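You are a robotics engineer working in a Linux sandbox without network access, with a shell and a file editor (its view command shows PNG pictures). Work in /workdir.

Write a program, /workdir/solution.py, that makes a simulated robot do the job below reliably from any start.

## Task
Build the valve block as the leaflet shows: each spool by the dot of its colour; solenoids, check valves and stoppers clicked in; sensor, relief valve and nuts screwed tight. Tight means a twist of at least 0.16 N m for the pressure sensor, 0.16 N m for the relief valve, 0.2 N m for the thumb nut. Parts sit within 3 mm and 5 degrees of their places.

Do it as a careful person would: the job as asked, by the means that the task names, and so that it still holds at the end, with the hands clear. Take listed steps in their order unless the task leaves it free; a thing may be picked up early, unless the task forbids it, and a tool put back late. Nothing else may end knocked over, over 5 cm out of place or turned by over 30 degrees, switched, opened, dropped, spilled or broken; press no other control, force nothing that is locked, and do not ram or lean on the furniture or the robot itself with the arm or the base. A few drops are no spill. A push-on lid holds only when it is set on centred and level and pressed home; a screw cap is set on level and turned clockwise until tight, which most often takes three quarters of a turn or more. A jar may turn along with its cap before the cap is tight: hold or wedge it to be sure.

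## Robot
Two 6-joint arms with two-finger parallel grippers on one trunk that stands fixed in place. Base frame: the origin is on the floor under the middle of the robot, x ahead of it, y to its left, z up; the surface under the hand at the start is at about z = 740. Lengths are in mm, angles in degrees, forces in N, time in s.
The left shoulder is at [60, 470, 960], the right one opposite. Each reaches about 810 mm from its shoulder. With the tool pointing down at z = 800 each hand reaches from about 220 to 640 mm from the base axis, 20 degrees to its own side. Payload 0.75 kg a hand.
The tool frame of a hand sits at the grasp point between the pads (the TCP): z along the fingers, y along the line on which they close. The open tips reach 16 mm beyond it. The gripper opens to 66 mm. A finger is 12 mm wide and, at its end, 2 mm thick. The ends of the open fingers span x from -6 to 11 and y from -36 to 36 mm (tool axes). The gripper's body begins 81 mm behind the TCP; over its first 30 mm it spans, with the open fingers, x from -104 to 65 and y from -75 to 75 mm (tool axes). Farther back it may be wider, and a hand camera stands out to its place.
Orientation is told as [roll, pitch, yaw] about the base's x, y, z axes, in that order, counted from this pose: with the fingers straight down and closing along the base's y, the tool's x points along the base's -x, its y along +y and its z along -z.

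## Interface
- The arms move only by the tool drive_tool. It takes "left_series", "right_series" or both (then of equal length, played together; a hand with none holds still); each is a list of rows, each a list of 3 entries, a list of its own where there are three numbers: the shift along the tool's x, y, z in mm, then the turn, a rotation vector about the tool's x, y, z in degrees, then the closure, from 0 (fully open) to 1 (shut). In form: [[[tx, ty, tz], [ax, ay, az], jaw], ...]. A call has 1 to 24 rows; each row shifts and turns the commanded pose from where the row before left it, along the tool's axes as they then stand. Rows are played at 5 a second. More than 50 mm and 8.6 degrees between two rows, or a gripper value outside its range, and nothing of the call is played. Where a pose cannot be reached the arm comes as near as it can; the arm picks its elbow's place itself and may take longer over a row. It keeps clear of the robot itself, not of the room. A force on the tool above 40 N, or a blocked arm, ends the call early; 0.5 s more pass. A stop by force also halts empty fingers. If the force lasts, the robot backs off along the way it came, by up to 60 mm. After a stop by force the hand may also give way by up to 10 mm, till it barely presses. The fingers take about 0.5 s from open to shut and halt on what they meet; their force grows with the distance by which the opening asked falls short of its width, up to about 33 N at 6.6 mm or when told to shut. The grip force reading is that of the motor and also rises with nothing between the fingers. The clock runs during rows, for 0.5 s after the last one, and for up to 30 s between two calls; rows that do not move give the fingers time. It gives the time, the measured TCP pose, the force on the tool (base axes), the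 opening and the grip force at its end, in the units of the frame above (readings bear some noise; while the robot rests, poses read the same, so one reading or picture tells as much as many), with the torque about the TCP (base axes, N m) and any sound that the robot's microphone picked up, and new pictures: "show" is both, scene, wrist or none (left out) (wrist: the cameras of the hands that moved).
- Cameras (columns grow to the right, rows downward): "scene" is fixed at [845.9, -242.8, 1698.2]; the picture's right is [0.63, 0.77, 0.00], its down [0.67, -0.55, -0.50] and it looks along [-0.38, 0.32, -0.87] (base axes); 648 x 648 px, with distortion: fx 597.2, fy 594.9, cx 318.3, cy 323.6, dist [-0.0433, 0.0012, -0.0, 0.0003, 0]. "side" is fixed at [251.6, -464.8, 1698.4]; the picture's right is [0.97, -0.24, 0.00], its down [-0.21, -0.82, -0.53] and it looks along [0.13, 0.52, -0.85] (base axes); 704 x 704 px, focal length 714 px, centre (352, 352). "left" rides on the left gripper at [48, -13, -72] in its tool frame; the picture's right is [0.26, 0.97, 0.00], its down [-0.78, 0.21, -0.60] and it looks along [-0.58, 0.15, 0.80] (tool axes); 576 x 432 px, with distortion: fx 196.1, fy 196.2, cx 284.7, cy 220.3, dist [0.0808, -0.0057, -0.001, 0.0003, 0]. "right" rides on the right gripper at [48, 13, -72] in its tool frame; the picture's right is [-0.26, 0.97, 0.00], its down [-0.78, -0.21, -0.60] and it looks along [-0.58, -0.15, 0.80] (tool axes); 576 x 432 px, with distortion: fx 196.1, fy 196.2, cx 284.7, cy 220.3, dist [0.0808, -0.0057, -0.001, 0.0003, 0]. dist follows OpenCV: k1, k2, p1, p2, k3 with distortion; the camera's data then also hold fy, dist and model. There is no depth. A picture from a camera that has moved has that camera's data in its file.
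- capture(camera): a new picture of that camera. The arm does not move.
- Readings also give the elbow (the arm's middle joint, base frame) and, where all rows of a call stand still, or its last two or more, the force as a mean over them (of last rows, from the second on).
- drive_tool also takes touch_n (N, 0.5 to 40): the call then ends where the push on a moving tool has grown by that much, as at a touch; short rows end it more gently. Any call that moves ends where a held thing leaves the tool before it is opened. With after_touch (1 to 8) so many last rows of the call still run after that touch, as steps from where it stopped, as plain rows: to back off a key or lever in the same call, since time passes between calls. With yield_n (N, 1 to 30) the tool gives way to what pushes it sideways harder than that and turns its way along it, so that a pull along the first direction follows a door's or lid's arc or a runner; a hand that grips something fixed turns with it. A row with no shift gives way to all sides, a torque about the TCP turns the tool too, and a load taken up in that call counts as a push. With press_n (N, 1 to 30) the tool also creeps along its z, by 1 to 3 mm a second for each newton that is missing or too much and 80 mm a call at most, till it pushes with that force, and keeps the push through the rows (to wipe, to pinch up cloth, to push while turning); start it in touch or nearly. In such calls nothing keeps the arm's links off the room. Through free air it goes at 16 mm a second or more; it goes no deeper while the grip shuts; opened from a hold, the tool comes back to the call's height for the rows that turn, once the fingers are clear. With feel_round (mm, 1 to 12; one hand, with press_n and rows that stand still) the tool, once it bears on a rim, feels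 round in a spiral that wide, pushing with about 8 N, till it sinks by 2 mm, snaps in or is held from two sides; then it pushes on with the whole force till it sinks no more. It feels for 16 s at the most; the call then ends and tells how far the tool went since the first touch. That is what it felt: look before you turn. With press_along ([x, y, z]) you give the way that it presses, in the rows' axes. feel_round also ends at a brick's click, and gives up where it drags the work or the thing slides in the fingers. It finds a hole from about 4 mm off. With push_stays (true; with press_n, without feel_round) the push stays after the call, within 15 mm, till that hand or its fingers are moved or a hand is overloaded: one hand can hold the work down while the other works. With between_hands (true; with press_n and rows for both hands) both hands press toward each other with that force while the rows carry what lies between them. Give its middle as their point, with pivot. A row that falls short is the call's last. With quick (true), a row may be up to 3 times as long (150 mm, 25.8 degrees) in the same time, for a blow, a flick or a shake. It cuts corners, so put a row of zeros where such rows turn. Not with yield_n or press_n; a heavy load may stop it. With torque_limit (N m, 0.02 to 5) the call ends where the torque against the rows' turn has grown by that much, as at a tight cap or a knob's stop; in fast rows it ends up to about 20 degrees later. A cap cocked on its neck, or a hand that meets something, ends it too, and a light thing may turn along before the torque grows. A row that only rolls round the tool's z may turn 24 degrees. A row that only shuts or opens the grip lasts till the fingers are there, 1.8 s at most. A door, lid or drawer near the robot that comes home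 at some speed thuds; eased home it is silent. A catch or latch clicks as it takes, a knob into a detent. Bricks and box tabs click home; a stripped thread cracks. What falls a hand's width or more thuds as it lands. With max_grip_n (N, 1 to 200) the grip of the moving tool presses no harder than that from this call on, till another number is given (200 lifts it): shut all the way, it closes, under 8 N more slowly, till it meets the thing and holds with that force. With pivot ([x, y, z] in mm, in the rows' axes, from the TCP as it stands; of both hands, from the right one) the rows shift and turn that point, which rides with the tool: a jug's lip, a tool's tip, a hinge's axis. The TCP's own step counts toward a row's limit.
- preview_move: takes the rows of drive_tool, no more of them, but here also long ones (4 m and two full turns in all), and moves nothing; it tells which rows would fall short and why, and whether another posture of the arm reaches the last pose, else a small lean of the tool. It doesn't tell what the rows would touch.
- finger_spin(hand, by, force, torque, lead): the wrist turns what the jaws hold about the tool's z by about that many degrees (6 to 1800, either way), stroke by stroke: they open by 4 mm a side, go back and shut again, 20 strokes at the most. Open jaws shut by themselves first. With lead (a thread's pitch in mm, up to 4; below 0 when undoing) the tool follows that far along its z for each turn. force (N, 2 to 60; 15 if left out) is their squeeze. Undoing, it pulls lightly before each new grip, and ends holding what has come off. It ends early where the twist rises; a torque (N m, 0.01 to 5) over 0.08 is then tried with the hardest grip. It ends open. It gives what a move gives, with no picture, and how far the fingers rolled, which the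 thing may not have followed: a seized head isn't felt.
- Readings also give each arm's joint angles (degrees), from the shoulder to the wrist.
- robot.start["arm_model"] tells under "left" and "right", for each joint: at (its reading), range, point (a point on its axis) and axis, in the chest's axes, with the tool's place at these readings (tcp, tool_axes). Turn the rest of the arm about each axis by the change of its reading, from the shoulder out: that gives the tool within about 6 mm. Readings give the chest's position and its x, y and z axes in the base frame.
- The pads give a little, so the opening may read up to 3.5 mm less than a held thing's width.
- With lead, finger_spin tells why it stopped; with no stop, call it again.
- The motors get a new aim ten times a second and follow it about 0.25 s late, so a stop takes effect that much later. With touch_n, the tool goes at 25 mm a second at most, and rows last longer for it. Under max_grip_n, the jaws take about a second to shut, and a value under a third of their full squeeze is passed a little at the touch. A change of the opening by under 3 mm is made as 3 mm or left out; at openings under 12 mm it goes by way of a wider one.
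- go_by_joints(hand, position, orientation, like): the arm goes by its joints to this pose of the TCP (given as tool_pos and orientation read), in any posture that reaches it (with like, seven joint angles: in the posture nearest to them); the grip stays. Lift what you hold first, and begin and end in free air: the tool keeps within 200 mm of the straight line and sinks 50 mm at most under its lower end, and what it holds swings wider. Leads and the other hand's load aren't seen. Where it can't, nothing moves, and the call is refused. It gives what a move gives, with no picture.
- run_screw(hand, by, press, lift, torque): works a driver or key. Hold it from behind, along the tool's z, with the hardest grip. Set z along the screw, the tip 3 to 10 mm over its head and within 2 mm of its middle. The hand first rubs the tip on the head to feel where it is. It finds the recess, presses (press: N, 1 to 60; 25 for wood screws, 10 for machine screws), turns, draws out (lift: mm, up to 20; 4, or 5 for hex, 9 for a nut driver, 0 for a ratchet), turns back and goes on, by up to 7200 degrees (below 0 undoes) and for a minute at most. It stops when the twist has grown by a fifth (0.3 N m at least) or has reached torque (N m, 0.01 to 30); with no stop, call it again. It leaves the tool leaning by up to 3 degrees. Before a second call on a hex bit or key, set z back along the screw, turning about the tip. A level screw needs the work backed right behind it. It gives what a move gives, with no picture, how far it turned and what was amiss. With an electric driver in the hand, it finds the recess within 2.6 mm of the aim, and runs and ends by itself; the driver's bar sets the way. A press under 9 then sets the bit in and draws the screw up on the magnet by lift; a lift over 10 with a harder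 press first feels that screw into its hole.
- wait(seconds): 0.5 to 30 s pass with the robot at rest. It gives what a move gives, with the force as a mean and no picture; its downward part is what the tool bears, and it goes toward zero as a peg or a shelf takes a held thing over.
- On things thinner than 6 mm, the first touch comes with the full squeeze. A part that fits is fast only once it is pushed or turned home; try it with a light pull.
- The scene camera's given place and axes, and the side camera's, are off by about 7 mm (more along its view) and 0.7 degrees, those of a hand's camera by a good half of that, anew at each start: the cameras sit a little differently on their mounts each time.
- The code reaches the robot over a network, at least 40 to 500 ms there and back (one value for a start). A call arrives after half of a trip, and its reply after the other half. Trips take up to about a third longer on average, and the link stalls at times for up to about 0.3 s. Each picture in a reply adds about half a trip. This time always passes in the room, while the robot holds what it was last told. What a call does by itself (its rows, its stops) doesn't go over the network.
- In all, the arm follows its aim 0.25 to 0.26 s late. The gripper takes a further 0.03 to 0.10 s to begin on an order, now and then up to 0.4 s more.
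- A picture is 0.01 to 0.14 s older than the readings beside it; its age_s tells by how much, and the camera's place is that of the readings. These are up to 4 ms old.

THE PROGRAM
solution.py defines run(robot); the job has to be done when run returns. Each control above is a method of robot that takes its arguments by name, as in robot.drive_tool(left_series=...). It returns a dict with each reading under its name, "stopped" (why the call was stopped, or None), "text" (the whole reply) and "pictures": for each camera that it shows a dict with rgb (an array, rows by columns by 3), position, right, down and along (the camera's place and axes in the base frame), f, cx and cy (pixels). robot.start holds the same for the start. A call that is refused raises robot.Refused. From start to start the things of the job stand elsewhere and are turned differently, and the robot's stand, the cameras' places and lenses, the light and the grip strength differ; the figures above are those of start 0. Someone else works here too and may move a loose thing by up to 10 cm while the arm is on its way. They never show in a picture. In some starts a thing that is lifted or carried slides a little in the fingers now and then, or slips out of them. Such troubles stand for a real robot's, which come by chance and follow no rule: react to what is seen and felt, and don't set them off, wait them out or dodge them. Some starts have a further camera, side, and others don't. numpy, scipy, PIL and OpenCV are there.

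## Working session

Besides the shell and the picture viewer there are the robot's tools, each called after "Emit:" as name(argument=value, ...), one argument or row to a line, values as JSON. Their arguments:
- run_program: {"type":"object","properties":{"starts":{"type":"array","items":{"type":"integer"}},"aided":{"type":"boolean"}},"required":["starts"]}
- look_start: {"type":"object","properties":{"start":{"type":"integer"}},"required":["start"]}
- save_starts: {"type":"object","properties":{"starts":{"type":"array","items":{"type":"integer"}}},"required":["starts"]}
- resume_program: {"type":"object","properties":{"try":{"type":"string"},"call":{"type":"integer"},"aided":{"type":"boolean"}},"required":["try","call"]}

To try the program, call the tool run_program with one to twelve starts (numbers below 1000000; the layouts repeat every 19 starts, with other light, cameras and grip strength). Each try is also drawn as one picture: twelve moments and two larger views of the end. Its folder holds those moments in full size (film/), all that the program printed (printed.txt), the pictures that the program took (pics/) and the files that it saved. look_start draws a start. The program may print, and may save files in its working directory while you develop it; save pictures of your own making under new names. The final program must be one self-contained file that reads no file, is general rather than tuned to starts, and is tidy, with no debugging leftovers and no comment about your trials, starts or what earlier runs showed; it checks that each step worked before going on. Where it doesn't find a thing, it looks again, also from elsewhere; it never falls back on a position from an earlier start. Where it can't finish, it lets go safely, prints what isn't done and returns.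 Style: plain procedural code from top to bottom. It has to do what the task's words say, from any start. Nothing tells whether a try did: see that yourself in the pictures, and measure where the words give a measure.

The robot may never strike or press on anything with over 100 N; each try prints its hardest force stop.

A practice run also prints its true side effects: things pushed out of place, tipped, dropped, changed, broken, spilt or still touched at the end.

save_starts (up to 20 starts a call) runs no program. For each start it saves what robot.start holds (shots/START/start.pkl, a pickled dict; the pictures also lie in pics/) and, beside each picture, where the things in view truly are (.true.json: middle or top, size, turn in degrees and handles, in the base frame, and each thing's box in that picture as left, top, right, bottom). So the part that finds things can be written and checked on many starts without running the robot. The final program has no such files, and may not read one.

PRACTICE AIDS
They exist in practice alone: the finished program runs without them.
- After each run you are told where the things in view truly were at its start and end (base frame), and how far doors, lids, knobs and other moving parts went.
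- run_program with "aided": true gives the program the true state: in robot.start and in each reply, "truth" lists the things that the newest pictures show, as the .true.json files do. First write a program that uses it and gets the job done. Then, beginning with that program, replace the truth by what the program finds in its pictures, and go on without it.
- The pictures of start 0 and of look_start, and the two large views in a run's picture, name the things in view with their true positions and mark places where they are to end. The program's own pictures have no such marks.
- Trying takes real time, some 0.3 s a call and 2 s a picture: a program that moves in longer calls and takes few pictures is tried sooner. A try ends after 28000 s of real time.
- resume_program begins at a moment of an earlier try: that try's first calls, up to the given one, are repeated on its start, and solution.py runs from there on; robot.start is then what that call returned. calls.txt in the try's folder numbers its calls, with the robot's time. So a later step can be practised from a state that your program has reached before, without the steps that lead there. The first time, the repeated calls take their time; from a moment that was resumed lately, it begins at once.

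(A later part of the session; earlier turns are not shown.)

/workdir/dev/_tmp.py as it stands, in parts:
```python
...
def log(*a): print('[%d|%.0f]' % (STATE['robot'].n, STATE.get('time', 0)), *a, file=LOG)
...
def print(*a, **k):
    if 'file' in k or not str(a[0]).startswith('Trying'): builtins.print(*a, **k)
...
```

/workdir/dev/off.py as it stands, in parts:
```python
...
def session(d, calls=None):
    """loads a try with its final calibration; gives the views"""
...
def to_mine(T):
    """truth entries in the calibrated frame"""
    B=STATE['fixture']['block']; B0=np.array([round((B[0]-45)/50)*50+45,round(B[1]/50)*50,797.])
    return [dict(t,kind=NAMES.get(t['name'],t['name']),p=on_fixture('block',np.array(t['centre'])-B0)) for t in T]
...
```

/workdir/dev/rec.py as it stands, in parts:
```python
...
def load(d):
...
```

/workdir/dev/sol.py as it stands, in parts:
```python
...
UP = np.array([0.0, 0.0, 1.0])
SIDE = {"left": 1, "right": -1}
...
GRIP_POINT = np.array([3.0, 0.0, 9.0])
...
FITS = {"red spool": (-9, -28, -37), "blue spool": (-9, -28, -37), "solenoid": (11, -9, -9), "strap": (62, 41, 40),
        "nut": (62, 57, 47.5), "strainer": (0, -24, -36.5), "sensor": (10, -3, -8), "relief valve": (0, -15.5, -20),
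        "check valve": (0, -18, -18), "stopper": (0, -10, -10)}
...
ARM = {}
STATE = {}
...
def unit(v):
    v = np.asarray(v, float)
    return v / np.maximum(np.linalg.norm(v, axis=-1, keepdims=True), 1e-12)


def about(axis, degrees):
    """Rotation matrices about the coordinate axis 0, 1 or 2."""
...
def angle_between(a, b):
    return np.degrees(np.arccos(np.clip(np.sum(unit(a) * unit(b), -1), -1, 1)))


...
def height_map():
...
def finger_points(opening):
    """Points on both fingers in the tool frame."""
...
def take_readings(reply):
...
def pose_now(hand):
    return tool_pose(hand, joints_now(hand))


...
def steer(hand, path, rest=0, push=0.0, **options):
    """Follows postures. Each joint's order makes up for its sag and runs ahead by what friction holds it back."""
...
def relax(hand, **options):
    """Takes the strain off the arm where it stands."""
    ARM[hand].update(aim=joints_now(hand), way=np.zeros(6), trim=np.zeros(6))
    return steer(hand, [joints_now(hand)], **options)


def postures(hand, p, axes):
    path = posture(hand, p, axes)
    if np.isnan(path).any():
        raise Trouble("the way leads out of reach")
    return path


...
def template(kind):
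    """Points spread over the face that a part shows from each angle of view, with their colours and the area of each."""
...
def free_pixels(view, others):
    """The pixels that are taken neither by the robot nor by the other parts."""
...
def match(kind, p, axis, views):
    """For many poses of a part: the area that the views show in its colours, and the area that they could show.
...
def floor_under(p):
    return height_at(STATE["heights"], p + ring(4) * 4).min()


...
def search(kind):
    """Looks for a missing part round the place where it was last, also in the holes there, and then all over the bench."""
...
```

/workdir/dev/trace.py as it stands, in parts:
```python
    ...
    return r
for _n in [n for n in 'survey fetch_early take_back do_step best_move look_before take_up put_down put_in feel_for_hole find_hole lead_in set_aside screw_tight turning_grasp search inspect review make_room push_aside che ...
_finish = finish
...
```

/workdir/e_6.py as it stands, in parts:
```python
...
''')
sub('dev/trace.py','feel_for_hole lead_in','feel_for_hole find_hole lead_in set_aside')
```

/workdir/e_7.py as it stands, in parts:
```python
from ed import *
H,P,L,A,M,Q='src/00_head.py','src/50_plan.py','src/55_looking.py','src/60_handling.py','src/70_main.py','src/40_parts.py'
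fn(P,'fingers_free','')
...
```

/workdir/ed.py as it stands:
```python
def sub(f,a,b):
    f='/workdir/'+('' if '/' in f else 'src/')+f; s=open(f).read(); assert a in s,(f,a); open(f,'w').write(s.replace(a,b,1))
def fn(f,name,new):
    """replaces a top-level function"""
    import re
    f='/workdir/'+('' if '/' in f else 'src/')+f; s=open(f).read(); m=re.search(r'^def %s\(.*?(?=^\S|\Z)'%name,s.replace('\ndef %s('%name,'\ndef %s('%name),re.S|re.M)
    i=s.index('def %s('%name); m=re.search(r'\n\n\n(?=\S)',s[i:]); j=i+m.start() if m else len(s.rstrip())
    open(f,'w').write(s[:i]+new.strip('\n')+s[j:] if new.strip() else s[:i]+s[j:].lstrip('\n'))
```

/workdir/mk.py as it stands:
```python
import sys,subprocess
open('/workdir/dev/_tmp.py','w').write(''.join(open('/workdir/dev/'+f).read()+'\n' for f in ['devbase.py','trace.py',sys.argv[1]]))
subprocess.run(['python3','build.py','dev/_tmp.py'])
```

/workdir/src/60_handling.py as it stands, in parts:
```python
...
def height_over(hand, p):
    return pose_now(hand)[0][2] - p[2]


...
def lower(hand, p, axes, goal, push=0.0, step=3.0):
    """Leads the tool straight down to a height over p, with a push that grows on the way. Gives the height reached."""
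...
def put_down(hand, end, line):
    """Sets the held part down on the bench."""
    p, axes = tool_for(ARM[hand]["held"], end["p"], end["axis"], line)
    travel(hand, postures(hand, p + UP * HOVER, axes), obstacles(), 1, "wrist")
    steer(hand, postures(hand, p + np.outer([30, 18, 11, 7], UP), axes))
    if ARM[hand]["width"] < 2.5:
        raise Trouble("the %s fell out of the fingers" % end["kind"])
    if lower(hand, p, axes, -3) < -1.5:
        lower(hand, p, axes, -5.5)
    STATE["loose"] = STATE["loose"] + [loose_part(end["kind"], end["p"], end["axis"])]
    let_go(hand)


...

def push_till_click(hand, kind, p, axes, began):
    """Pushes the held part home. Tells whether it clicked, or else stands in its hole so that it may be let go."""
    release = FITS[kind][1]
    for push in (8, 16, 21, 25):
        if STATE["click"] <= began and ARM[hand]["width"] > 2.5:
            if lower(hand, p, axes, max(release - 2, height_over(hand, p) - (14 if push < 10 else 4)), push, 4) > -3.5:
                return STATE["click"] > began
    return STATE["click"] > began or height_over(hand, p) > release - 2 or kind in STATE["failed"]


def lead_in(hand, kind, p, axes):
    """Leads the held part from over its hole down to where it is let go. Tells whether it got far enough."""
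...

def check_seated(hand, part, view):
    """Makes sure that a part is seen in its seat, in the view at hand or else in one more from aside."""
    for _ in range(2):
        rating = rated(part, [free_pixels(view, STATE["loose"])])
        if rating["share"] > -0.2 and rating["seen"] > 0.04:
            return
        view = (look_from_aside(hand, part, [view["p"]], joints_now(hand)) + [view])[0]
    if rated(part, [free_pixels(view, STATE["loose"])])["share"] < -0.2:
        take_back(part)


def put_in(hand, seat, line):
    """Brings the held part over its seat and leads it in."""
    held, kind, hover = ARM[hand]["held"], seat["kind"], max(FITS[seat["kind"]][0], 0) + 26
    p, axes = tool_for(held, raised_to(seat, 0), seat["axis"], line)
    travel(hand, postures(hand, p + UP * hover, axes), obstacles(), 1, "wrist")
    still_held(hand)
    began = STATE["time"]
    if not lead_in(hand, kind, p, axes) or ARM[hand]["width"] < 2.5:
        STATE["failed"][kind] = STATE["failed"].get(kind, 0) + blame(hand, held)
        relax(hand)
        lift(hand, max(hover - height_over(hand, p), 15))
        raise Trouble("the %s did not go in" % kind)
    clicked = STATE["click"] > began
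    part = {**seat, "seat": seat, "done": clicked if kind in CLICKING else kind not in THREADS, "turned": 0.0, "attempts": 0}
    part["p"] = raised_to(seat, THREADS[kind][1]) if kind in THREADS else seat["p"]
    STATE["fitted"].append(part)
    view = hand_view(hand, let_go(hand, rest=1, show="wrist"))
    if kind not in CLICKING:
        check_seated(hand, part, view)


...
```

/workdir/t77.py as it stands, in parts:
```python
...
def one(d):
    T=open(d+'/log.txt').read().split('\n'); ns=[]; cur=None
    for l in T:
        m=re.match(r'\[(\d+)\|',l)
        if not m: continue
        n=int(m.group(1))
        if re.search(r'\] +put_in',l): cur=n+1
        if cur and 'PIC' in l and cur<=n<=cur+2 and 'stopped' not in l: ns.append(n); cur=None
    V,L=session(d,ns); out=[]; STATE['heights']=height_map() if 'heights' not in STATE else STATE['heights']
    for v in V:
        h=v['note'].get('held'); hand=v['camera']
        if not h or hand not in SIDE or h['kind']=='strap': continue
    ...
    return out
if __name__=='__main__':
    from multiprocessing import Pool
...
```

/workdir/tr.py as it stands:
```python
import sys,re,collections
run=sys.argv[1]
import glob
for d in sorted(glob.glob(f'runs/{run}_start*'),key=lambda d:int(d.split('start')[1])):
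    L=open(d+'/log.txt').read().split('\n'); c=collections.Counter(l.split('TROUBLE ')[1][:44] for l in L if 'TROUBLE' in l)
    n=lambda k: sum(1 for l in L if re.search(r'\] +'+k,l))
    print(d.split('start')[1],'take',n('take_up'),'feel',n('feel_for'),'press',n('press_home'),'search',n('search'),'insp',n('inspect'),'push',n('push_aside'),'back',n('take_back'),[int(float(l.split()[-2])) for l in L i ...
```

```bash
cd /workdir; for r in 023 025 026 027; do grep -H -E "TROUBLE.*(not in its seat|did not go in)" runs/${r}_start*/log.txt | sed -E 's/runs\///; s/\/log.txt//; s/ +/ /g'; done; for r in 025 026 027; do python3 tr.py $r | sed -E 's/take.*\] / /' | cut -c1-260; done
```

```text
023_start11:[647|1616] TROUBLE the stopper did not go in
023_start18:[703|1725] TROUBLE the stopper did not go in
023_start18:[806|1933] TROUBLE the stopper did not go in
023_start18:[897|2115] TROUBLE the stopper did not go in
025_start19:[631|1622] TROUBLE the stopper is not in its seat
025_start22:[604|1471] TROUBLE the stopper did not go in
025_start28:[51|306] TROUBLE the red spool did not go in
025_start30:[243|709] TROUBLE the solenoid is not in its seat
025_start34:[474|1262] TROUBLE the check valve did not go in
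025_start36:[626|1609] TROUBLE the check valve is not in its seat
026_start39:[623|1513] TROUBLE the stopper did not go in
026_start48:[169|541] TROUBLE the blue spool is not in its seat
026_start49:[126|387] TROUBLE the red spool did not go in
026_start49:[228|594] TROUBLE the solenoid did not go in
026_start49:[665|1529] TROUBLE the stopper did not go in
027_start51:[462|1267] TROUBLE the relief valve is not in its seat
027_start52:[483|1180] TROUBLE the relief valve is not in its seat
027_start60:[217|687] TROUBLE the solenoid did not go in
027_start64:[670|1688] TROUBLE the check valve is not in its seat
027_start67:[621|1500] TROUBLE the check valve is not in its seat
027_start67:[704|1660] TROUBLE the check valve did not go in
027_start67:[813|1853] TROUBLE the check valve is not in its seat
027_start74:[521|1372] TROUBLE the relief valve is not in its seat
19  {'the stopper is not in its seat': 1}
20  {'the solenoid slipped in the fingers': 1}
21  {}
22  {'the stopper did not go in': 1}
26  {"the solenoid can't be got at": 4, 'the check valve slipped in the fingers': 1}
28  {'the red spool did not go in': 1, 'the arm was stopped on its way: stopped in r': 3}
29  {'the arm was stopped on its way: stopped in r': 1}
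30  {'the arm was stopped on its way: stopped in r': 3, 'the solenoid is not in its seat': 1, "the solenoid can't be got at": 20}
33  {}
34  {'the check valve did not go in': 1}
36  {'the fingers did not get down beside the chec': 2, 'the fingers missed the nut': 1, 'the arm was stopped on its way: stopped in r': 3, 'the check valve is not in its seat': 1}
37  {'the arm was stopped on its way: stopped in r': 1}
38  {}
39  {'the check valve slipped in the fingers': 1, 'the stopper did not go in': 1}
40  {}
41  {'the arm was stopped on its way: stopped in r': 1}
42  {}
43  {'the fingers did not get down beside the chec': 1}
44  {'the stopper slipped in the fingers': 1}
45  {'the solenoid did not come up': 3, 'the arm was stopped on its way: stopped in r': 2}
46  {'the relief valve slipped in the fingers': 1}
47  {}
48  {'the blue spool is not in its seat': 1}
49  {'the red spool did not go in': 1, 'the solenoid did not go in': 1, 'the stopper did not go in': 1}
50  {'the blue spool slipped in the fingers': 1, 'the solenoid slipped in the fingers': 1}
51  {'the relief valve is not in its seat': 1}
52  {'the relief valve is not in its seat': 1, 'the arm was stopped on its way: stopped in r': 1}
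53  {}
54  {'the arm was stopped on its way: stopped in r': 3}
55  {}
56  {}
58  {'the arm was stopped on its way: stopped in r': 1}
60  {'the solenoid did not go in': 1}
64  {'the red spool slipped in the fingers': 1, 'the solenoid slipped in the fingers': 1, 'the check valve is not in its seat': 1, 'the fingers missed the check valve': 3}
67  {'the check valve is not in its seat': 2, 'the check valve did not go in': 1}
74  {'the relief valve is not in its seat': 1}
```

```bash
cd /workdir; cat > t79.py <<'E'
import sys,re
for d,n in [('025_start19',631),('025_start30',243),('025_start36',626),('027_start64',670),('027_start67',621),('027_start67',813),('027_start52',483)]:
    L=open('runs/'+d+'/log.txt').read().split('\n')
    i=[k for k,l in enumerate(L) if l.startswith('[%d|'%n) and 'TROUBLE' in l][0]
    j=max(k for k in range(i) if re.search(r'\] +put_in',L[k]))
    t=max(k for k in range(j) if re.search(r'\] +take_up',L[k]))
    e=min([k for k in range(j,i) if re.search(r'\] +(press_home|take_back)',L[k])])
    print('==',d,re.sub(' +',' ',L[t])[:100])
    S=[l for l in L[j:e] if re.search(r'\] +\. ',l)]
    for l in S[:2]+S[2:][-8:]: print('  ',re.sub(r' T-?\d\.\d\d','',re.sub(r' +',' ',l.split('. ',1)[1]))[:90])
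    print('   rows',len(S))
E
python3 t79.py
```

```text
== 025_start19 [598|1554] take_up <right stopper 347,-132,751 b-30 cost 0/3 -> seat 421,83,798>
   r 23 -29.4,-20.4,58.9 m -0.1,-0.0,0.4 F -2,-4,0 w13.3 PIC e 0.0,0.1,0.6 t1 y101
   r 6 -30.9,-19.5,37.3 m -1.6,0.9,-0.2 F -0,-1,-0 w13.3 e -0.3,0.0,-0.8 t1 y101
   r 4 -30.7,-21.5,28.6 m -0.6,-0.4,2.1 F -2,-4,5 w13.6 e 0.4,1.1,0.9 t12 y99
   r 3 -30.0,-21.5,28.4 m 0.1,-0.3,8.0 F -6,-11,21 w13.6 e 0.6,1.0,1.0 t12 y99
   r 3 -30.2,-22.6,26.0 m -0.1,-1.4,1.6 F -3,-5,23 w13.6 e -0.1,1.3,2.5 t18 y99
   r 3 -30.6,-23.0,24.8 m -0.5,-1.8,2.8 F -5,-7,30 w13.6 e 0.3,0.6,2.7 t22 y100
   r 5 -31.0,-24.0,23.3 m -1.0,-2.9,2.2 F -8,-11,37 w13.6 e -0.2,0.7,4.2 t29 y102
   r 3 -21.8,-9.0,98.3 m 9.2,15.0,75.0 F -0,1,-1 w13.6 e -0.0,0.2,3.6 t37 y104
   r 2 -20.8,-8.4,101.6 m 10.1,15.6,78.3 F -0,-1,-0 w22.6 nt
   r 9 -19.4,-9.5,235.6 m 1.5,-1.1,89.0 F 0,0,-1 w22.6 PIC 
   rows 19
== 025_start30 [199|627] take_up <left solenoid 572,148,754 b53 cost 0/8 -> seat 467,117,820>
   l 24 23.8,28.5,74.0 m 1.5,0.6,-0.2 F 0,1,-1 w26.9 e 0.6,2.4,-0.8 t1 y90
   l 1 23.5,28.4,73.9 m 1.2,0.5,-0.3 F 1,1,-2 w26.9 PIC e -0.1,2.5,-0.7 t1 y90
   l 3 22.0,26.7,31.2 m -0.4,-1.2,-0.1 F 2,-3,8 w26.9 e 0.3,2.3,-0.0 t2 y90
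   l 3 22.4,26.9,31.1 m 0.2,-1.1,4.9 F -5,3,19 w26.9 e -0.1,2.1,0.1 t2 y90
   l 3 22.4,27.0,31.1 m 0.1,-1.0,4.0 F -6,3,26 w26.9 e -0.1,2.0,0.1 t2 y90
   l 3 22.6,27.1,31.1 m 0.3,-0.9,4.1 F -5,1,31 w26.9 e -0.3,1.9,-0.9 t2 y90
   l 3 22.6,27.1,31.1 m 0.3,-0.9,4.1 F -3,2,40 w26.9 e -0.3,1.9,-0.9 t2 y90
   l 2 32.4,16.9,73.6 m 9.8,-10.2,42.4 F -1,1,-3 w26.9 e 0.5,2.2,-0.7 t4 y90
   l 2 33.6,16.0,76.6 m 11.0,-11.1,45.4 F -0,-1,-1 w35.7 nt
   l 8 37.9,9.6,178.3 m 7.4,-6.4,56.8 F -1,0,-2 w35.7 PIC 
   rows 15
== 025_start36 [605|1569] take_up <right check valve 475,-385,756 b-23 cost 0/1 -> seat 417,-45,794>
   r 21 -28.3,53.5,62.6 m -0.1,-0.4,0.4 F -0,-2,0 w10.9 PIC e -3.8,-14.7,7.6 t87 y18
   r 6 -28.4,53.5,40.8 m -0.2,-0.4,-0.4 F -1,0,0 w10.9 e -3.7,-14.6,7.4 t87 y18
   r 4 -28.0,53.9,30.5 m 0.2,-0.0,0.3 F 2,-1,1 w10.9 e -4.2,-15.0,7.7 t87 y19
   r 4 -27.7,54.2,18.5 m 0.5,0.3,2.0 F -1,0,15 w10.9 e -4.5,-15.4,9.7 t90 y36
   r 3 -27.6,53.9,18.6 m 0.6,-0.0,2.4 F -4,-3,24 w10.9 e -4.6,-15.1,9.6 t90 y36
   r 3 -27.9,54.2,18.7 m 0.3,0.3,2.5 F -3,-3,30 w10.9 e -4.3,-15.3,9.5 t90 y36
   r 3 -27.7,54.3,18.7 m 0.4,0.4,2.5 F -3,-2,36 w10.9 e -4.4,-15.5,9.4 t90 y36
   r 2 -27.8,54.3,18.8 m -0.1,-0.0,0.1 F -0,2,-1 w10.9 e -4.4,-15.4,10.3 t90 y36
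   r 2 -27.7,54.8,19.1 m 0.1,0.5,0.4 F 0,-0,-0 w23.8 e -13.5,-30.1,8.1 t74 y-121
   r 7 -28.1,56.0,63.4 m -0.5,1.3,-0.7 F -0,0,-1 w23.8 PIC e -12.9,-29.1,9.0 t74 y-121
   rows 10
== 027_start64 [634|1610] take_up <right check valve 311,-174,749 b38 cost 0/6 -> seat 471,6,794>
   r 24 -57.9,-18.1,76.0 m -25.0,-63.9,18.3 F -1,0,-2 w15.3 e -6.9,6.1,-4.9 t26 y-10
   r 14 -33.6,45.2,57.4 m -0.7,-0.6,-0.3 F -2,-3,0 w15.3 PIC e 4.7,7.7,-0.6 t22 y-91
   r 4 -34.4,44.8,13.7 m -0.6,-0.2,-0.2 F -3,-4,15 w15.5 e 7.4,13.0,9.9 t82 y-42
   r 3 -33.9,45.4,13.8 m -0.1,0.3,2.0 F -4,-4,26 w15.5 e 7.9,13.3,9.8 t83 y-42
   r 3 -33.9,45.5,13.8 m -0.1,0.4,2.0 F -5,-6,29 w15.5 e 7.9,13.2,9.8 t83 y-41
   r 4 -33.9,45.4,13.5 m -0.2,0.3,1.8 F -3,-4,38 w15.5 e 7.9,13.3,10.1 t83 y-41
   r 0 -34.2,45.3,13.4 m -0.4,0.2,1.6 F -2,-1,2 w15.5 e 8.2,13.4,10.2 t83 y-41
   r 1 -34.1,45.3,13.6 m 0.1,-0.0,0.2 F 0,-0,1 w15.5 e 8.1,13.5,10.0 t83 y-41
   r 2 -34.7,46.1,14.0 m -0.5,0.7,0.6 F 0,0,-1 w24.5 e 7.7,12.6,9.6 t80 y-44
   r 7 -34.2,45.6,57.8 m 0.1,-0.3,-1.1 F 0,-1,-3 w24.5 PIC e 5.9,13.0,10.0 t80 y-44
   rows 20
== 027_start67 [561|1391] take_up <right check valve 352,-617,747 b-45 cost 0/5 -> seat 423,-145,793>
   r 20 -29.7,49.9,63.8 m 0.2,0.4,1.2 F 1,0,1 w15.4 PIC e -1.3,-3.4,-2.2 t3 y-107
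   r 6 -30.5,50.2,42.1 m -0.5,0.7,0.5 F 1,0,0 w15.4 e -1.5,-2.7,-1.5 t3 y-107
   r 4 -31.0,48.5,33.4 m -0.3,1.7,2.7 F -1,-0,4 w15.4 e -3.9,-7.0,2.3 t33 y-101
   r 4 -29.6,53.4,24.7 m 1.0,6.5,5.2 F 1,2,8 w16.0 e -4.5,-10.4,6.9 t62 y-90
   r 3 -32.2,48.5,18.0 m -1.7,1.7,-2.7 F -1,0,17 w15.4 e -4.6,-9.9,10.7 t79 y-67
   r 3 -32.0,48.2,18.1 m -1.3,1.4,1.4 F -5,-5,32 w15.4 e -5.0,-10.9,10.5 t78 y-68
   r 3 -32.2,48.2,18.0 m -1.6,1.3,1.2 F -5,-4,33 w15.4 e -4.7,-10.8,10.7 t78 y-68
   r 2 -32.4,48.4,17.8 m -0.2,0.2,-0.2 F 1,1,2 w15.4 e -4.4,-11.1,10.8 t78 y-67
   r 2 -32.3,48.6,18.1 m -0.1,0.5,0.1 F -1,1,1 w24.4 e -4.5,-10.3,10.6 t80 y-62
   r 7 -29.9,47.3,62.5 m 2.2,-1.2,-0.6 F -1,1,-2 w24.4 PIC e -7.0,-11.0,10.0 t80 y-62
   rows 45
== 027_start67 [713|1682] take_up <right check valve 291,-582,748 b-45 cost 0/9 -> seat 423,-145,793>
   r 21 -30.2,51.7,62.7 m -0.2,2.4,1.4 F 0,-1,-0 w15.4 PIC e -1.8,-2.4,-1.4 t2 y-126
   r 6 -29.6,48.8,41.3 m 0.5,-0.5,0.9 F 0,-1,1 w15.4 e -1.5,-2.6,-1.9 t2 y-126
   r 4 -27.4,54.9,19.2 m -1.4,4.6,1.7 F 0,3,6 w16.0 e -4.5,-10.8,9.1 t72 y-148
   r 3 -27.7,54.0,18.2 m -1.8,3.8,2.9 F -3,-1,21 w15.4 e -4.3,-10.9,10.1 t75 y-153
   r 3 -28.0,53.5,18.3 m -2.1,3.4,2.9 F -5,-4,29 w15.4 e -5.0,-11.3,10.1 t75 y-154
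   r 3 -27.6,53.3,18.4 m -1.7,3.1,3.1 F -9,-8,37 w15.4 e -5.4,-11.2,9.9 t75 y-154
   r 0 -27.8,53.5,18.0 m -1.9,3.3,2.7 F 1,-0,3 w15.4 stopped (right hand): the force on the t
   r 1 -27.9,53.4,17.9 m -0.2,-0.1,-0.1 F 1,1,1 w15.4 e -5.0,-11.3,10.4 t75 y-153
   r 2 -27.9,53.5,18.0 m -0.1,0.1,0.0 F 1,1,1 w24.6 e -5.0,-11.4,8.3 t84 y-173
   r 7 -29.9,54.1,60.6 m -2.2,0.6,-2.5 F -1,1,-1 w24.4 PIC e -3.0,-7.0,9.0 t84 y-173
   rows 69
== 027_start52 [456|1126] take_up <left relief valve 572,60,754 b60 cost 0/19 -> seat 414,9,806>
   l 24 -39.4,-92.8,76.0 m 0.6,0.3,0.8 F -0,-1,-1 w25.5 PIC nt
   l 6 -39.8,-93.6,54.3 m 0.2,-0.4,0.1 F -0,3,-0 w25.5 nt
   l 7 -41.3,-92.8,53.6 m -0.5,1.1,-0.6 F -0,4,0 w25.5 nt
   l 4 -41.1,-93.9,44.7 m -0.3,0.0,1.4 F -1,2,-1 w25.5 nt
   l 3 -41.4,-93.3,33.9 m -0.6,0.7,0.7 F -2,3,1 w25.5 nt
   l 1 -41.4,-93.3,33.9 m 0.0,0.0,-0.0 F 0,-1,-1 w25.5 nt
   l 2 -41.4,-93.3,33.9 m 0.0,0.0,0.0 F 2,-2,0 w34.5 nt
   l 7 -41.8,-91.8,74.2 m -0.3,1.4,-4.7 F 0,1,-2 w34.5 PIC nt
   l 18 -18.5,-62.9,90.0 m 0.4,0.6,2.1 F -3,2,1 w66.0 PIC nt
   l 15 -34.7,-46.8,80.0 m -1.4,-0.2,0.1 F 1,-1,-1 w66.0 PIC nt
   rows 18
```

```bash
cd /workdir; cat > t80.py <<'E'
import sys,re; sys.path.insert(0,'dev')
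from off import *
import sol
ANG=np.arange(-97.5,98,7.5)
def one(d):
    T=open(d+'/log.txt').read().split('\n'); ns=[]; cur=None
    for l in T:
        m=re.match(r'\[(\d+)\|',l)
        if not m: continue
        n=int(m.group(1))
        if re.search(r'\] +(put_in|put_down)',l): cur=n+1; what=l.split()[1]
        if cur and 'PIC' in l and cur<=n<=cur+2 and 'stopped' not in l: ns.append((n,what)); cur=None
    W=dict(ns); V,L=session(d,list(W)); out=[]; STATE['heights']=height_map() if 'heights' not in STATE else STATE['heights']
    for v in V:
        h=v['note'].get('held'); hand=v['camera']
        if not h or hand not in SIDE or h['kind']=='strap' or h['axis'][1]: continue
        take_readings(L[v['n']]['rep']); P,A=pose_now(hand)
        if ARM[hand]['width']<3: continue
        part={'kind':h['kind'],'p':P+A@h['p'],'axis':A@h['axis']}
        tr=[t for t in to_mine(v['truth'] or []) if t['kind']==h['kind'] and np.linalg.norm(t['p']-part['p'])<45]
        tr=min(tr,key=lambda t:np.linalg.norm(t['p']-part['p'])) if tr else None
        free_pixels(v,v['note']['fitted']+v['note']['loose'])
        grip=h['p']+h['axis']*((GRIP_POINT-h['p'])@h['axis'])
        S=np.array([(x,y,z) for x in (-2.5,0,2.5) for z in (-2.5,0,2.5) for y in (-1,1)])
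        R=about(1,ANG); ax=np.repeat(R@h['axis'],len(S),0); p=((grip+R@(h['p']-grip))[:,None]+S).reshape(-1,3)
        shown,poss=match(h['kind'],P+p@A.T,ax@A.T,[v]); area=template(h['kind'])[2].mean()*110
        out.append(dict(d=d,n=v['n'],what=W[v['n']],kind=h['kind'],b=np.degrees(np.arctan2(h['axis'][0],-h['axis'][2])),tilt=tr and tr['tilt'],e=tr and (tr['p']-part['p'])@A,ptilt=angle_between(part['axis'],UP),shown=shown.reshape(len(ANG),-1)/area,poss=poss.reshape(len(ANG),-1)/area))
    return out
if __name__=='__main__':
    from multiprocessing import Pool
    D=[d for a in sys.argv[1:] for d in sorted(glob.glob('runs/'+a))]
    with Pool(2) as P: R=sum(P.map(one,D,1),[])
    pickle.dump(R,open('t80.pkl','wb'))
E
time python3 t80.py '02[567]_*'
cat > t81.py <<'E'
import pickle,numpy as np
R=pickle.load(open('t80.pkl','rb')); ANG=np.arange(-97.5,98,7.5); print(len(R))
rows=[]
for r in R:
    s=r['shown'].max(1); near=s[np.abs(ANG)<8].max(); k=s.argmax(); r['gain']=s[k]-near; r['a']=ANG[k]; r['near']=near; r['top']=s[k]
    r['true']=None if r['tilt'] is None else abs(r['tilt']-r['ptilt'])
for r in sorted(R,key=lambda r:-r['gain']):
    if r['gain']>0.06 or (r['true'] or 0)>11 and r['what']=='put_in': print(r['d'][5:].replace('_start','/'),r['n'],r['what'][4:],r['kind'],'b%.0f'%r['b'],'true',r['true'] and round(r['true']),'a',r['a'],'gain %.2f near %.2f'%(r['gain'],r['near']))
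E
python3 t81.py | head -60
```

```text
773
026/48 184 down blue spool b-82 true 65 a 90.0 gain 0.16 near -0.15
027/58 408 in nut b60 true 0 a -37.5 gain 0.14 near -0.04
025/29 412 down strainer b-90 true 0 a 97.5 gain 0.12 near 0.05
025/21 537 down check valve b-82 true 36 a -45.0 gain 0.11 near 0.19
027/64 731 down check valve b68 true 15 a 37.5 gain 0.07 near -0.10
027/51 473 down relief valve b-83 true 0 a -45.0 gain 0.07 near 0.09
025/28 52 down red spool b-0 true 25 a 15.0 gain 0.07 near 0.10
027/67 383 down strainer b-82 true 1 a 97.5 gain 0.06 near 0.08
026/46 361 in nut b0 true 1 a 97.5 gain 0.06 near 0.43
027/53 567 in stopper b-15 true 13 a -15.0 gain 0.06 near 0.22
027/64 640 in check valve b38 true 22 a 37.5 gain 0.01 near 0.24
026/46 570 in check valve b60 true 21 a -22.5 gain 0.00 near 0.20
025/36 610 in check valve b-23 true 87 a -7.5 gain 0.00 near 0.12
026/45 714 in stopper b-23 true 14 a 7.5 gain 0.00 near 0.17
027/60 648 in stopper b-45 true 12 a 0.0 gain 0.00 near 0.02
real	1m12.293s
user	2m18.013s
sys	0m1.739s
```

```bash
cd /workdir; cp -r src bak/src_d; cat ed.py; sed -n '/^def finger_points/,/^def /p' src/*.py; sed -n '/^def plan_move/,/^def best_move/p' src/50_plan.py; cat dev/e0.py
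```

```text
def sub(f,a,b):
    f='/workdir/'+('' if '/' in f else 'src/')+f; s=open(f).read(); assert a in s,(f,a); open(f,'w').write(s.replace(a,b,1))
def fn(f,name,new):
    """replaces a top-level function"""
    import re
    f='/workdir/'+('' if '/' in f else 'src/')+f; s=open(f).read(); m=re.search(r'^def %s\(.*?(?=^\S|\Z)'%name,s.replace('\ndef %s('%name,'\ndef %s('%name),re.S|re.M)
    i=s.index('def %s('%name); m=re.search(r'\n\n\n(?=\S)',s[i:]); j=i+m.start() if m else len(s.rstrip())
    open(f,'w').write(s[:i]+new.strip('\n')+s[j:] if new.strip() else s[:i]+s[j:].lstrip('\n'))
def finger_points(opening):
    """Points on both fingers in the tool frame."""
    points = []
    for z in (16, 12, 8, 4, 0, -6, -12, -18, -25, -33, -42, -52, -63, -75):
        low, high, thick = (np.interp(z, FINGER[:, 0], FINGER[:, k]) for k in (1, 2, 3))
        middle = (low + high) / 2
        outer = [(middle + (x - middle) * 0.8, thick) for x in (low, middle, high)]
        points += [(x, opening / 2 + y, z) for x, y in [(low, 0), (high, 0)] + outer]
    return np.array([np.array(points) * [1, side, 1] for side in (1, -1)])


def body_points(hand):
def plan_move(part, seats, freedom, to_seat=True, holder=None):
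    """The next move of a part toward one of some seats. Freedom 1 allows ways over the table, 2 any grasp, 3 slips."""
    kind, maps, usual = part["kind"], obstacles(part), grasps(part["kind"])["usual"]
    if holder is None:
        source, source_lines, slips = pick_costs(part, maps, freedom)
    else:
        source, source_lines, slips = np.full((2, len(usual)), np.inf), np.zeros((2, len(usual), 3)), np.zeros((2, len(usual), 2))
        source[list(SIDE).index(holder), ARM[holder]["held"]["index"]] = 0
    ends, onward = list(seats), np.zeros(len(seats))
    costs, lines = (list(column) for column in zip(*(seat_costs(seat, maps) for seat in seats)))
    costs, wanted = np.array(costs), usual | (source.min(0) < source.min() + 4)
    if freedom and kind != "strap" and np.isfinite(source).any():
        poses, guessed = stations(kind, obstacles(), (part["p"] + seats[0]["p"]) / 2, wanted)
        ends, lines, costs = ends + poses, lines + [None] * len(poses), np.concatenate([costs, guessed])
        onward = np.append(onward, np.full(len(poses), np.inf))
    barred = np.where((np.arange(len(ends)) < len(seats))[:, None, None] & (slips.any(-1) | (not to_seat)), np.inf, 0)
    for _ in range(40):
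        rests = [onward]
        for _ in range(2):
            holding = (costs + rests[-1][:, None, None]).min(0)
            rests.append(np.minimum(onward, (costs + holding).min((1, 2)) + REGRASP_COST))
        chain, start = [], source + barred
        for rest in rests[::-1]:
            options = start + costs + rest[:, None, None]
            chain.append((options.min(),) + np.unravel_index(options.argmin(), options.shape))
            start = costs[chain[-1][1]]
            if chain[-1][1] < len(seats):
                break
        vague = [end for _, end, _, _ in chain if lines[end] is None]
        if not vague or not np.isfinite(chain[0][0]):
            break
        for end in vague:
            costs[end], lines[end] = (a[0] for a in grasp_costs(kind, ends[end]["p"][None], ends[end]["axis"], wanted, maps))
    total, end, hand, index = chain[0]
    if not np.isfinite(total) or lines[end] is None:
        return {"cost": np.inf}
    return {"cost": total, "part": part, "hand": list(SIDE)[hand], "grasp": index, "slip": slips[hand, index], "end": ends[end],
            "to seat": end < len(seats), "line": source_lines[hand, index], "end line": lines[end][hand, index]}


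def best_move(parts, seats):
```

```bash
cd /workdir; cat > p1.py <<'E'
from ed import *
sub('60_handling.py','''    """Sets the held part down on the bench."""''','''    """Sets the held part down on the bench. If it has swung up in the fingers, the tool goes on till it touches."""''')
sub('60_handling.py','''    if lower(hand, p, axes, -3) < -1.5:
        lower(hand, p, axes, -5.5)
''','''    room = (p + finger_points(ARM[hand]["width"]) @ axes.T)[..., 2].min() - floor_under(end["p"])
    for depth in [3, 5.5] + list(np.arange(10, room - 1, 4)):
        if lower(hand, p, axes, -depth) > 1.5 - depth:
            break
''')
fn('60_handling.py','push_till_click','''
def push_till_click(hand, kind, p, axes, began):
    """Pushes the held part home. Tells whether it clicked or at least got past the rim."""
    for push in (8, 16, 21, 25):
        if STATE["click"] <= began and ARM[hand]["width"] > 2.5:
            if lower(hand, p, axes, max(FITS[kind][1] - 2, height_over(hand, p) - (14 if push < 10 else 4)), push, 4) > -3.5:
                return STATE["click"] > began
    return True
''')
sub('60_handling.py','''def check_seated(''','''def held_by_hole(hand):
    """Tries the held part gently to both sides. Tells whether its hole stops it, and leaves it in the middle."""
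    (p, axes), ends = pose_now(hand), []
    p, side = p + UP * 0.3, unit(axes[:, 1] * [1, 1, 0])
    relax(hand)
    for shifts in ([2, 4, 6], [0, -3, -6]):
        steer(hand, postures(hand, p + np.outer(shifts, side), axes))
        ends.append((pose_now(hand)[0] - p) @ side)
    steer(hand, postures(hand, p[None] + side * np.mean(ends), axes))
    return ends[0] - ends[1] < 7


def check_seated(''')
sub('60_handling.py','''    if not lead_in(hand, kind, p, axes) or ARM[hand]["width"] < 2.5:
''','''    entered = lead_in(hand, kind, p, axes) and ARM[hand]["width"] > 2.5
    if not (entered and (STATE["click"] > began or held_by_hole(hand))):
''')
E
python3 p1.py; sed -n '/^def floor_under/,/^def /p' src/*.py; cat dev/e0.py; cat dev/devbase.py
```

```text
def floor_under(p):
    return height_at(STATE["heights"], p + ring(4) * 4).min()


def grasp_costs(kind, places, axis, wanted, maps=None, rise=HOVER, slip=(0, 0), path=False):

import sys, time, pickle, traceback
sys.path.insert(0, '/workdir/dev')
from rec import Rec
np.set_printoptions(precision=2, suppress=True, linewidth=170)
LOG = open('log.txt', 'w', buffering=1)
def log(*a): print('[%d|%.0f]' % (STATE['robot'].n, STATE.get('time', 0)), *a, file=LOG)
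def watchdog(wall=4500):
    import threading, os, faulthandler
    def watch():
        t0, n, cpu = time.time(), -1, 0
        while True:
            time.sleep(2)
            m = getattr(STATE.get('robot'), 'n', 0)
            if m != n: n, cpu = m, time.process_time()
            if time.process_time() - cpu > 100 or time.time() - t0 > wall:
                print('WATCHDOG', file=LOG); faulthandler.dump_traceback(LOG); os._exit(1)
    threading.Thread(target=watch, daemon=True).start()
run_src = globals().get('run')
def run(robot):
    watchdog()
    try:
        if 'experiment' in globals(): begin(Rec(robot)); experiment()
        else: real_run(Rec(robot))
    except Exception: traceback.print_exc(); traceback.print_exc(file=LOG)
    print('cpu %.0f' % time.process_time(), file=LOG)
```

```bash
cd /workdir; python3 - <<'E'
from ed import *
sub('60_handling.py','''    (p, axes), ends = pose_now(hand), []
    p, side = p + UP * 0.3, unit(axes[:, 1] * [1, 1, 0])
    relax(hand)
''','''    relax(hand)
    p, axes = pose_now(hand)
    side, ends = unit(axes[:, 1] * [1, 1, 0]), []
''')
sub('dev/trace.py',"find_hole lead_in","find_hole held_by_hole lead_in")
E
cat > dev/e1.py <<'E'
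_lead_in = lead_in
def lead_in(hand, kind, p, axes):
    STATE['nw'] = STATE.get('nw', 0) + 1
    if STATE['nw'] % 3 == 0:
        log('FREE'); held_by_hole(hand)
    return _lead_in(hand, kind, p, axes)
E
cat > t82.py <<'E'
import sys,re,glob,collections
import numpy as np
R=collections.defaultdict(list)
for d in [d for a in sys.argv[1:] for d in sorted(glob.glob('runs/'+a))]:
    L=open(d+'/log.txt').read().split('\n')
    for i,l in enumerate(L):
        m=re.search(r'put_in (\w+) <(\D+) ',l)
        if m: kind=m.group(2)
        if re.search(r'\] +held_by_hole',l):
            rows=[x for x in L[i+1:i+6] if re.search(r'\] +\. [lr]',x)]
            P=np.array([re.search(r'\. [lr] \d+ (\S+)',x).group(1).split(',') for x in rows],float)
            R['FREE' if 'FREE' in L[i-1] else kind].append(np.linalg.norm((P[1]-P[2])[:2]))
for k,v in R.items(): print('%-13s'%k,' '.join('%.1f'%x for x in sorted(v)) if len(v)<30 else '%d: '%len(v)+' '.join('%.1f'%x for x in sorted(v)[:3])+' .. %.1f .. '%np.median(v)+' '.join('%.1f'%x for x in sorted(v)[-8:]))
E
python3 mk.py e1.py; python3 -m pyflakes dev/sol.py 2>&1 | head
```

```text
python3.13: No module named pyflakes
```

Emit:
run_program(
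  starts=[74,67,51,52],
  aided=true,
)

```text
start 74: the program ran to its end; ended at 1796 s after 705 calls; force stops 0; side effects: none; picture: runs/028_start74/film.png
truly, at the start (base frame, mm): red spool middle [351.0, 111.0, 764.0], turned -116.0 degrees; blue spool middle [554.0, 317.0, 764.0], turned 138.0 degrees; red spool middle [392.0, 96.0, 764.0], turned 19.0 degrees; blue spool middle [269.0, 163.0, 764.0], turned 166.0 degrees; oil strainer middle [347.0, -399.0, 763.0], turned 4.0 degrees; retaining strap middle [320.0, -100.0, 758.0], turned -90.0 degrees; shift solenoid middle [273.0, 68.0, 754.0], turned -86.0 degrees; shift solenoid middle [668.0, 110.0, 754.0], turned -4.0 degrees; shift solenoid middle [300.0, 328.0, 754.0], turned 7.0 degrees; shift solenoid middle [624.0, 195.0, 754.0], turned -33.0 degrees; check valve middle [454.0, -250.0, 748.0], turned -131.0 degrees; port stopper middle [614.0, -352.0, 751.0], turned 102.0 degrees; thumb nut middle [503.0, -346.0, 769.0], turned 64.0 degrees; check valve middle [567.0, -371.0, 748.0], turned 41.0 degrees; port stopper middle [303.0, -277.0, 751.0], turned 69.0 degrees; thumb nut middle [508.0, -535.0, 753.0], turned 82.0 degrees
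truly, at the end (base frame, mm): red spool middle [467.0, -122.0, 784.0], turned -136.0 degrees; blue spool middle [467.0, -166.0, 784.0], turned 176.0 degrees; red spool middle [467.0, -34.0, 784.0], turned 14.0 degrees; blue spool middle [467.0, -78.0, 784.0], turned 135.0 degrees; oil strainer middle [417.0, -10.0, 784.0], turned 19.0 degrees; retaining strap middle [468.0, -100.0, 840.0], turned -90.0 degrees; shift solenoid middle [467.0, -166.0, 820.0], turned -91.0 degrees; shift solenoid middle [467.0, -122.0, 820.0], turned -57.0 degrees; shift solenoid middle [467.0, -78.0, 820.0], turned 143.0 degrees; shift solenoid middle [467.0, -34.0, 820.0], turned 109.0 degrees; check valve middle [454.0, -250.0, 748.0], turned -131.0 degrees; port stopper middle [614.0, -352.0, 751.0], turned 102.0 degrees; thumb nut middle [467.0, -4.0, 857.0], turned 60.0 degrees; check valve middle [417.0, -154.0, 793.0], turned 67.0 degrees; port stopper middle [303.0, -277.0, 751.0], turned 69.0 degrees; thumb nut middle [467.0, -196.0, 857.0], turned 95.0 degrees
Not done: check valve, stopper, stopper

start 67: the program ran to its end; ended at 1716 s after 782 calls; force stops 0; side effects: none; picture: runs/028_start67/film.png
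truly, at the start (base frame, mm): red spool middle [341.0, 62.0, 764.0], turned -148.0 degrees; blue spool middle [373.0, 256.0, 764.0], turned -48.0 degrees; red spool middle [267.0, -10.0, 764.0], turned -67.0 degrees; blue spool middle [521.0, 231.0, 764.0], turned 88.0 degrees; oil strainer middle [348.0, -210.0, 759.0], turned 89.0 degrees; retaining strap middle [320.0, -200.0, 758.0], turned -90.0 degrees; shift solenoid middle [708.0, 148.0, 754.0], turned -29.0 degrees; shift solenoid middle [598.0, -131.0, 754.0], turned 100.0 degrees; shift solenoid middle [559.0, -239.0, 754.0], turned 18.0 degrees; shift solenoid middle [611.0, 136.0, 754.0], turned 161.0 degrees; check valve middle [402.0, -356.0, 748.0], turned -40.0 degrees; port stopper middle [382.0, -532.0, 751.0], turned -44.0 degrees; thumb nut middle [574.0, -322.0, 753.0], turned 31.0 degrees; check valve middle [458.0, -478.0, 759.0], turned -90.0 degrees; port stopper middle [343.0, -408.0, 751.0], turned 29.0 degrees; thumb nut middle [313.0, -358.0, 753.0], turned 30.0 degrees
truly, at the end (base frame, mm): red spool middle [467.0, -134.0, 784.0], turned -159.0 degrees; blue spool middle [467.0, -266.0, 784.0], turned -50.0 degrees; red spool middle [467.0, -222.0, 784.0], turned -105.0 degrees; blue spool middle [467.0, -178.0, 784.0], turned 34.0 degrees; oil strainer middle [417.0, -110.0, 784.0], turned 91.0 degrees; retaining strap middle [467.0, -200.0, 840.0], turned -90.0 degrees; shift solenoid middle [467.0, -222.0, 820.0], turned -102.0 degrees; shift solenoid middle [467.0, -134.0, 820.0], turned -79.0 degrees; shift solenoid middle [467.0, -266.0, 820.0], turned 108.0 degrees; shift solenoid middle [467.0, -178.0, 820.0], turned -95.0 degrees; check valve middle [417.0, -146.0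, 794.0], turned -102.0 degrees; port stopper middle [417.0, -182.0, 798.0], turned -37.0 degrees; thumb nut middle [467.0, -296.0, 857.0], turned 5.0 degrees; check valve middle [417.0, -254.0, 793.0], turned 38.0 degrees; port stopper middle [417.0, -218.0, 798.0], turned 29.0 degrees; thumb nut middle [467.0, -104.0, 857.0], turned 34.0 degrees
The valve block is built.

start 51: the program ran to its end; ended at 1618 s after 663 calls; force stops 1, the hardest at 40 N; side effects: none; picture: runs/028_start51/film.png
truly, at the start (base frame, mm): red spool middle [275.0, 31.0, 764.0], turned -162.0 degrees; blue spool middle [426.0, 191.0, 764.0], turned -174.0 degrees; red spool middle [271.0, -99.0, 764.0], turned -114.0 degrees; blue spool middle [274.0, 91.0, 764.0], turned -143.0 degrees; oil strainer middle [566.0, -171.0, 763.0], turned 45.0 degrees; retaining strap middle [320.0, -200.0, 758.0], turned -90.0 degrees; shift solenoid middle [373.0, 259.0, 754.0], turned -98.0 degrees; shift solenoid middle [638.0, 138.0, 754.0], turned 136.0 degrees; shift solenoid middle [280.0, -30.0, 754.0], turned 140.0 degrees; shift solenoid middle [337.0, 48.0, 754.0], turned -40.0 degrees; check valve middle [286.0, -348.0, 748.0], turned -92.0 degrees; port stopper middle [275.0, -443.0, 751.0], turned -170.0 degrees; thumb nut middle [580.0, -388.0, 753.0], turned 4.0 degrees; check valve middle [268.0, -507.0, 748.0], turned -23.0 degrees; port stopper middle [354.0, -452.0, 751.0], turned 126.0 degrees; thumb nut middle [607.0, -321.0, 753.0], turned -130.0 degrees
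truly, at the end (base frame, mm): red spool middle [467.0, -134.0, 784.0], turned -148.0 degrees; blue spool middle [467.0, -266.0, 784.0], turned 39.0 degrees; blue spool middle [467.0, -178.0, 784.0], turned -173.0 degrees; oil strainer middle [417.0, -110.0, 784.0], turned 50.0 degrees; retaining strap middle [467.0, -200.0, 840.0], turned -90.0 degrees; shift solenoid middle [467.0, -134.0, 820.0], turned 99.0 degrees; shift solenoid middle [467.0, -222.0, 820.0], turned 22.0 degrees; shift solenoid middle [467.0, -178.0, 820.0], turned -25.0 degrees; shift solenoid middle [467.0, -266.0, 820.0], turned 96.0 degrees; check valve middle [417.0, -254.0, 793.0], turned 124.0 degrees; port stopper middle [417.0, -182.0, 798.0], turned -165.0 degrees; thumb nut middle [467.0, -296.0, 857.0], turned 1.0 degrees; check valve middle [417.0, -146.0, 794.0], turned -82.0 degrees; port stopper middle [417.0, -218.0, 798.0], turned 125.0 degrees; thumb nut middle [467.0, -104.0, 857.0], turned -120.0 degrees; pressure sensor middle [417.0, -110.0, 815.0], turned 147.0 degrees
The valve block is built.

start 52: the program ran to its end; ended at 1532 s after 743 calls; force stops 6, the hardest at 49 N; side effects: none; picture: runs/028_start52/film.png
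truly, at the start (base frame, mm): red spool middle [460.0, 346.0, 768.0], turned -90.0 degrees; blue spool middle [471.0, 515.0, 764.0], turned -11.0 degrees; red spool middle [375.0, 292.0, 764.0], turned 34.0 degrees; blue spool middle [383.0, 365.0, 764.0], turned -171.0 degrees; oil strainer middle [578.0, -207.0, 763.0], turned 162.0 degrees; retaining strap middle [320.0, 100.0, 758.0], turned -90.0 degrees; shift solenoid middle [360.0, 441.0, 754.0], turned 126.0 degrees; shift solenoid middle [312.0, 356.0, 754.0], turned 33.0 degrees; shift solenoid middle [530.0, 174.0, 757.0], turned 23.0 degrees; shift solenoid middle [303.0, 271.0, 754.0], turned -32.0 degrees; check valve middle [416.0, -134.0, 748.0], turned -42.0 degrees; port stopper middle [360.0, -124.0, 751.0], turned -81.0 degrees; thumb nut middle [418.0, -303.0, 753.0], turned 3.0 degrees; check valve middle [458.0, -178.0, 759.0], turned -90.0 degrees; port stopper middle [520.0, -337.0, 751.0], turned -137.0 degrees; thumb nut middle [306.0, -172.0, 753.0], turned 174.0 degrees
truly, at the end (base frame, mm): red spool middle [467.0, 166.0, 784.0], turned -127.0 degrees; blue spool middle [467.0, 122.0, 784.0], turned -54.0 degrees; red spool middle [467.0, 78.0, 784.0], turned 17.0 degrees; blue spool middle [467.0, 34.0, 784.0], turned 117.0 degrees; oil strainer middle [417.0, 190.0, 784.0], turned 137.0 degrees; retaining strap middle [467.0, 100.0, 840.0], turned -90.0 degrees; shift solenoid middle [467.0, 122.0, 820.0], turned 82.0 degrees; shift solenoid middle [467.0, 78.0, 820.0], turned 59.0 degrees; shift solenoid middle [467.0, 34.0, 820.0], turned 101.0 degrees; shift solenoid middle [467.0, 166.0, 820.0], turned 78.0 degrees; check valve middle [417.0, 46.0, 794.0], turned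 170.0 degrees; port stopper middle [417.0, 118.0, 798.0], turned -38.0 degrees; thumb nut middle [467.0, 196.0, 857.0], turned 41.0 degrees; check valve middle [417.0, 154.0, 793.0], turned -175.0 degrees; port stopper middle [417.0, 82.0, 798.0], turned 148.0 degrees; thumb nut middle [467.0, 4.0, 857.0], turned 116.0 degrees
The valve block is built.
```

```bash
cd /workdir; python3 t82.py '028_*'; python3 tr.py 028; grep -E "TROUBLE|take_up|search|take_back" runs/028_start74/log.txt | tail -32 | sed -E 's/ +/ /g' | cut -c1-130
```

```text
red spool     0.5 0.6 0.7 0.7 0.9 0.9 1.0 1.3
FREE          9.0 9.4 9.6 10.1 10.3 10.6 10.7 10.8 10.9 11.1 11.3 11.3 11.5 11.6 11.6 11.8 11.8 11.9 12.0 12.3 12.6 12.7 14.0
blue spool    0.5 0.9 0.9 1.0 1.3 1.7 1.7 2.2
strap         1.4 1.5 1.6 1.7
nut           0.2 0.2 0.3 0.3 0.3 0.4 0.5 0.5
strainer      0.9 1.2 1.4 2.3
sensor        0.7 0.7 0.8 1.2
relief valve  1.9 2.1 2.6 3.1
check valve   0.5 1.2 1.4 1.6 1.8
stopper       2.8
51 take 23 feel 1 press 1 search 0 insp 0 push 0 back 0 [2182, 2190, 1087, 1095] {}
52 take 22 feel 0 press 4 search 0 insp 1 push 0 back 1 [2265, 2197, 1080, 1087] {'the stopper is not in its seat': 1}
67 take 28 feel 0 press 1 search 1 insp 0 push 0 back 0 [2212, 2190, 1110, 1095] {'the check valve did not go in': 1}
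74 take 20 feel 0 press 1 search 1 insp 16 push 0 back 0 [2220, 2550, 1110, 1087] {"the check valve can't be got at": 16, 'the fingers did not get down beside the chec': 1}
[94|345] take_up <right blue spool 270,164,764 b-23 cost 0/3 -> seat 468,-78,784>
[116|389] search blue spool
[139|462] take_up <left blue spool 553,318,764 b-53 cost 0/9 -> seat 468,-166,784>
[161|510] take_up <left solenoid 300,329,754 b-45 cost 0/4 -> seat 468,-78,820>
[179|554] take_up <right solenoid 274,68,755 b53 cost 0/5 -> seat 468,-166,820>
[201|603] take_up <left solenoid 623,196,754 b-105 cost 0/17 -> table 459,517,754>
[215|632] take_up <left solenoid 458,518,754 b-45 cost 0/5 -> seat 468,-34,820>
[237|689] take_up <left solenoid 668,112,754 b120* cost 0/28 -> table 319,69,754>
[256|732] take_up <right solenoid 317,75,754 b53 cost 0/10 -> seat 468,-122,820>
[273|772] take_up <right strap 321,-99,760 b-90 cost 0/0 -> seat 468,-100,841>
[297|818] take_up <right nut 510,-535,753 b0 cost 0/0 -> seat 468,-196,858>
[343|946] take_up <right nut 505,-345,768 b-15 cost 0/0 -> seat 467,-4,858>
[450|1172] take_up <right strainer 349,-398,763 b-7 cost 0/0 -> seat 418,-10,784>
[474|1218] take_up <right sensor 573,-192,753 b82 cost 0/18 -> table 319,-351,752>
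[487|1249] take_up <right sensor 320,-352,752 b-60 cost 0/7 -> seat 418,-10,816>
[549|1380] take_up <right relief valve 579,-300,751 b-98 cost 0/14 -> table 333,-659,754>
[563|1412] take_up <right relief valve 331,-657,753 b-45 cost 0/4 -> seat 418,-190,806>
[631|1557] take_up <right check valve 659,-418,749 b53 cost 0/9 -> seat 418,-154,794>
[665|1626] TROUBLE the check valve can't be got at
[667|1635] TROUBLE the check valve can't be got at
[669|1645] TROUBLE the check valve can't be got at
[671|1655] TROUBLE the check valve can't be got at
[676|1674] TROUBLE the check valve can't be got at
[679|1685] TROUBLE the check valve can't be got at
[684|1709] TROUBLE the check valve can't be got at
[687|1720] TROUBLE the check valve can't be got at
[690|1732] TROUBLE the check valve can't be got at
[693|1743] TROUBLE the check valve can't be got at
[695|1753] TROUBLE the check valve can't be got at
[698|1765] TROUBLE the check valve can't be got at
[700|1775] TROUBLE the check valve can't be got at
[705|1796] END rss 275 {'survey': 31, 'review': 14, 'inspect': 13, 'make_room': 41, 'set_aside': 25, 'look_before': 24, 'take_up':
```

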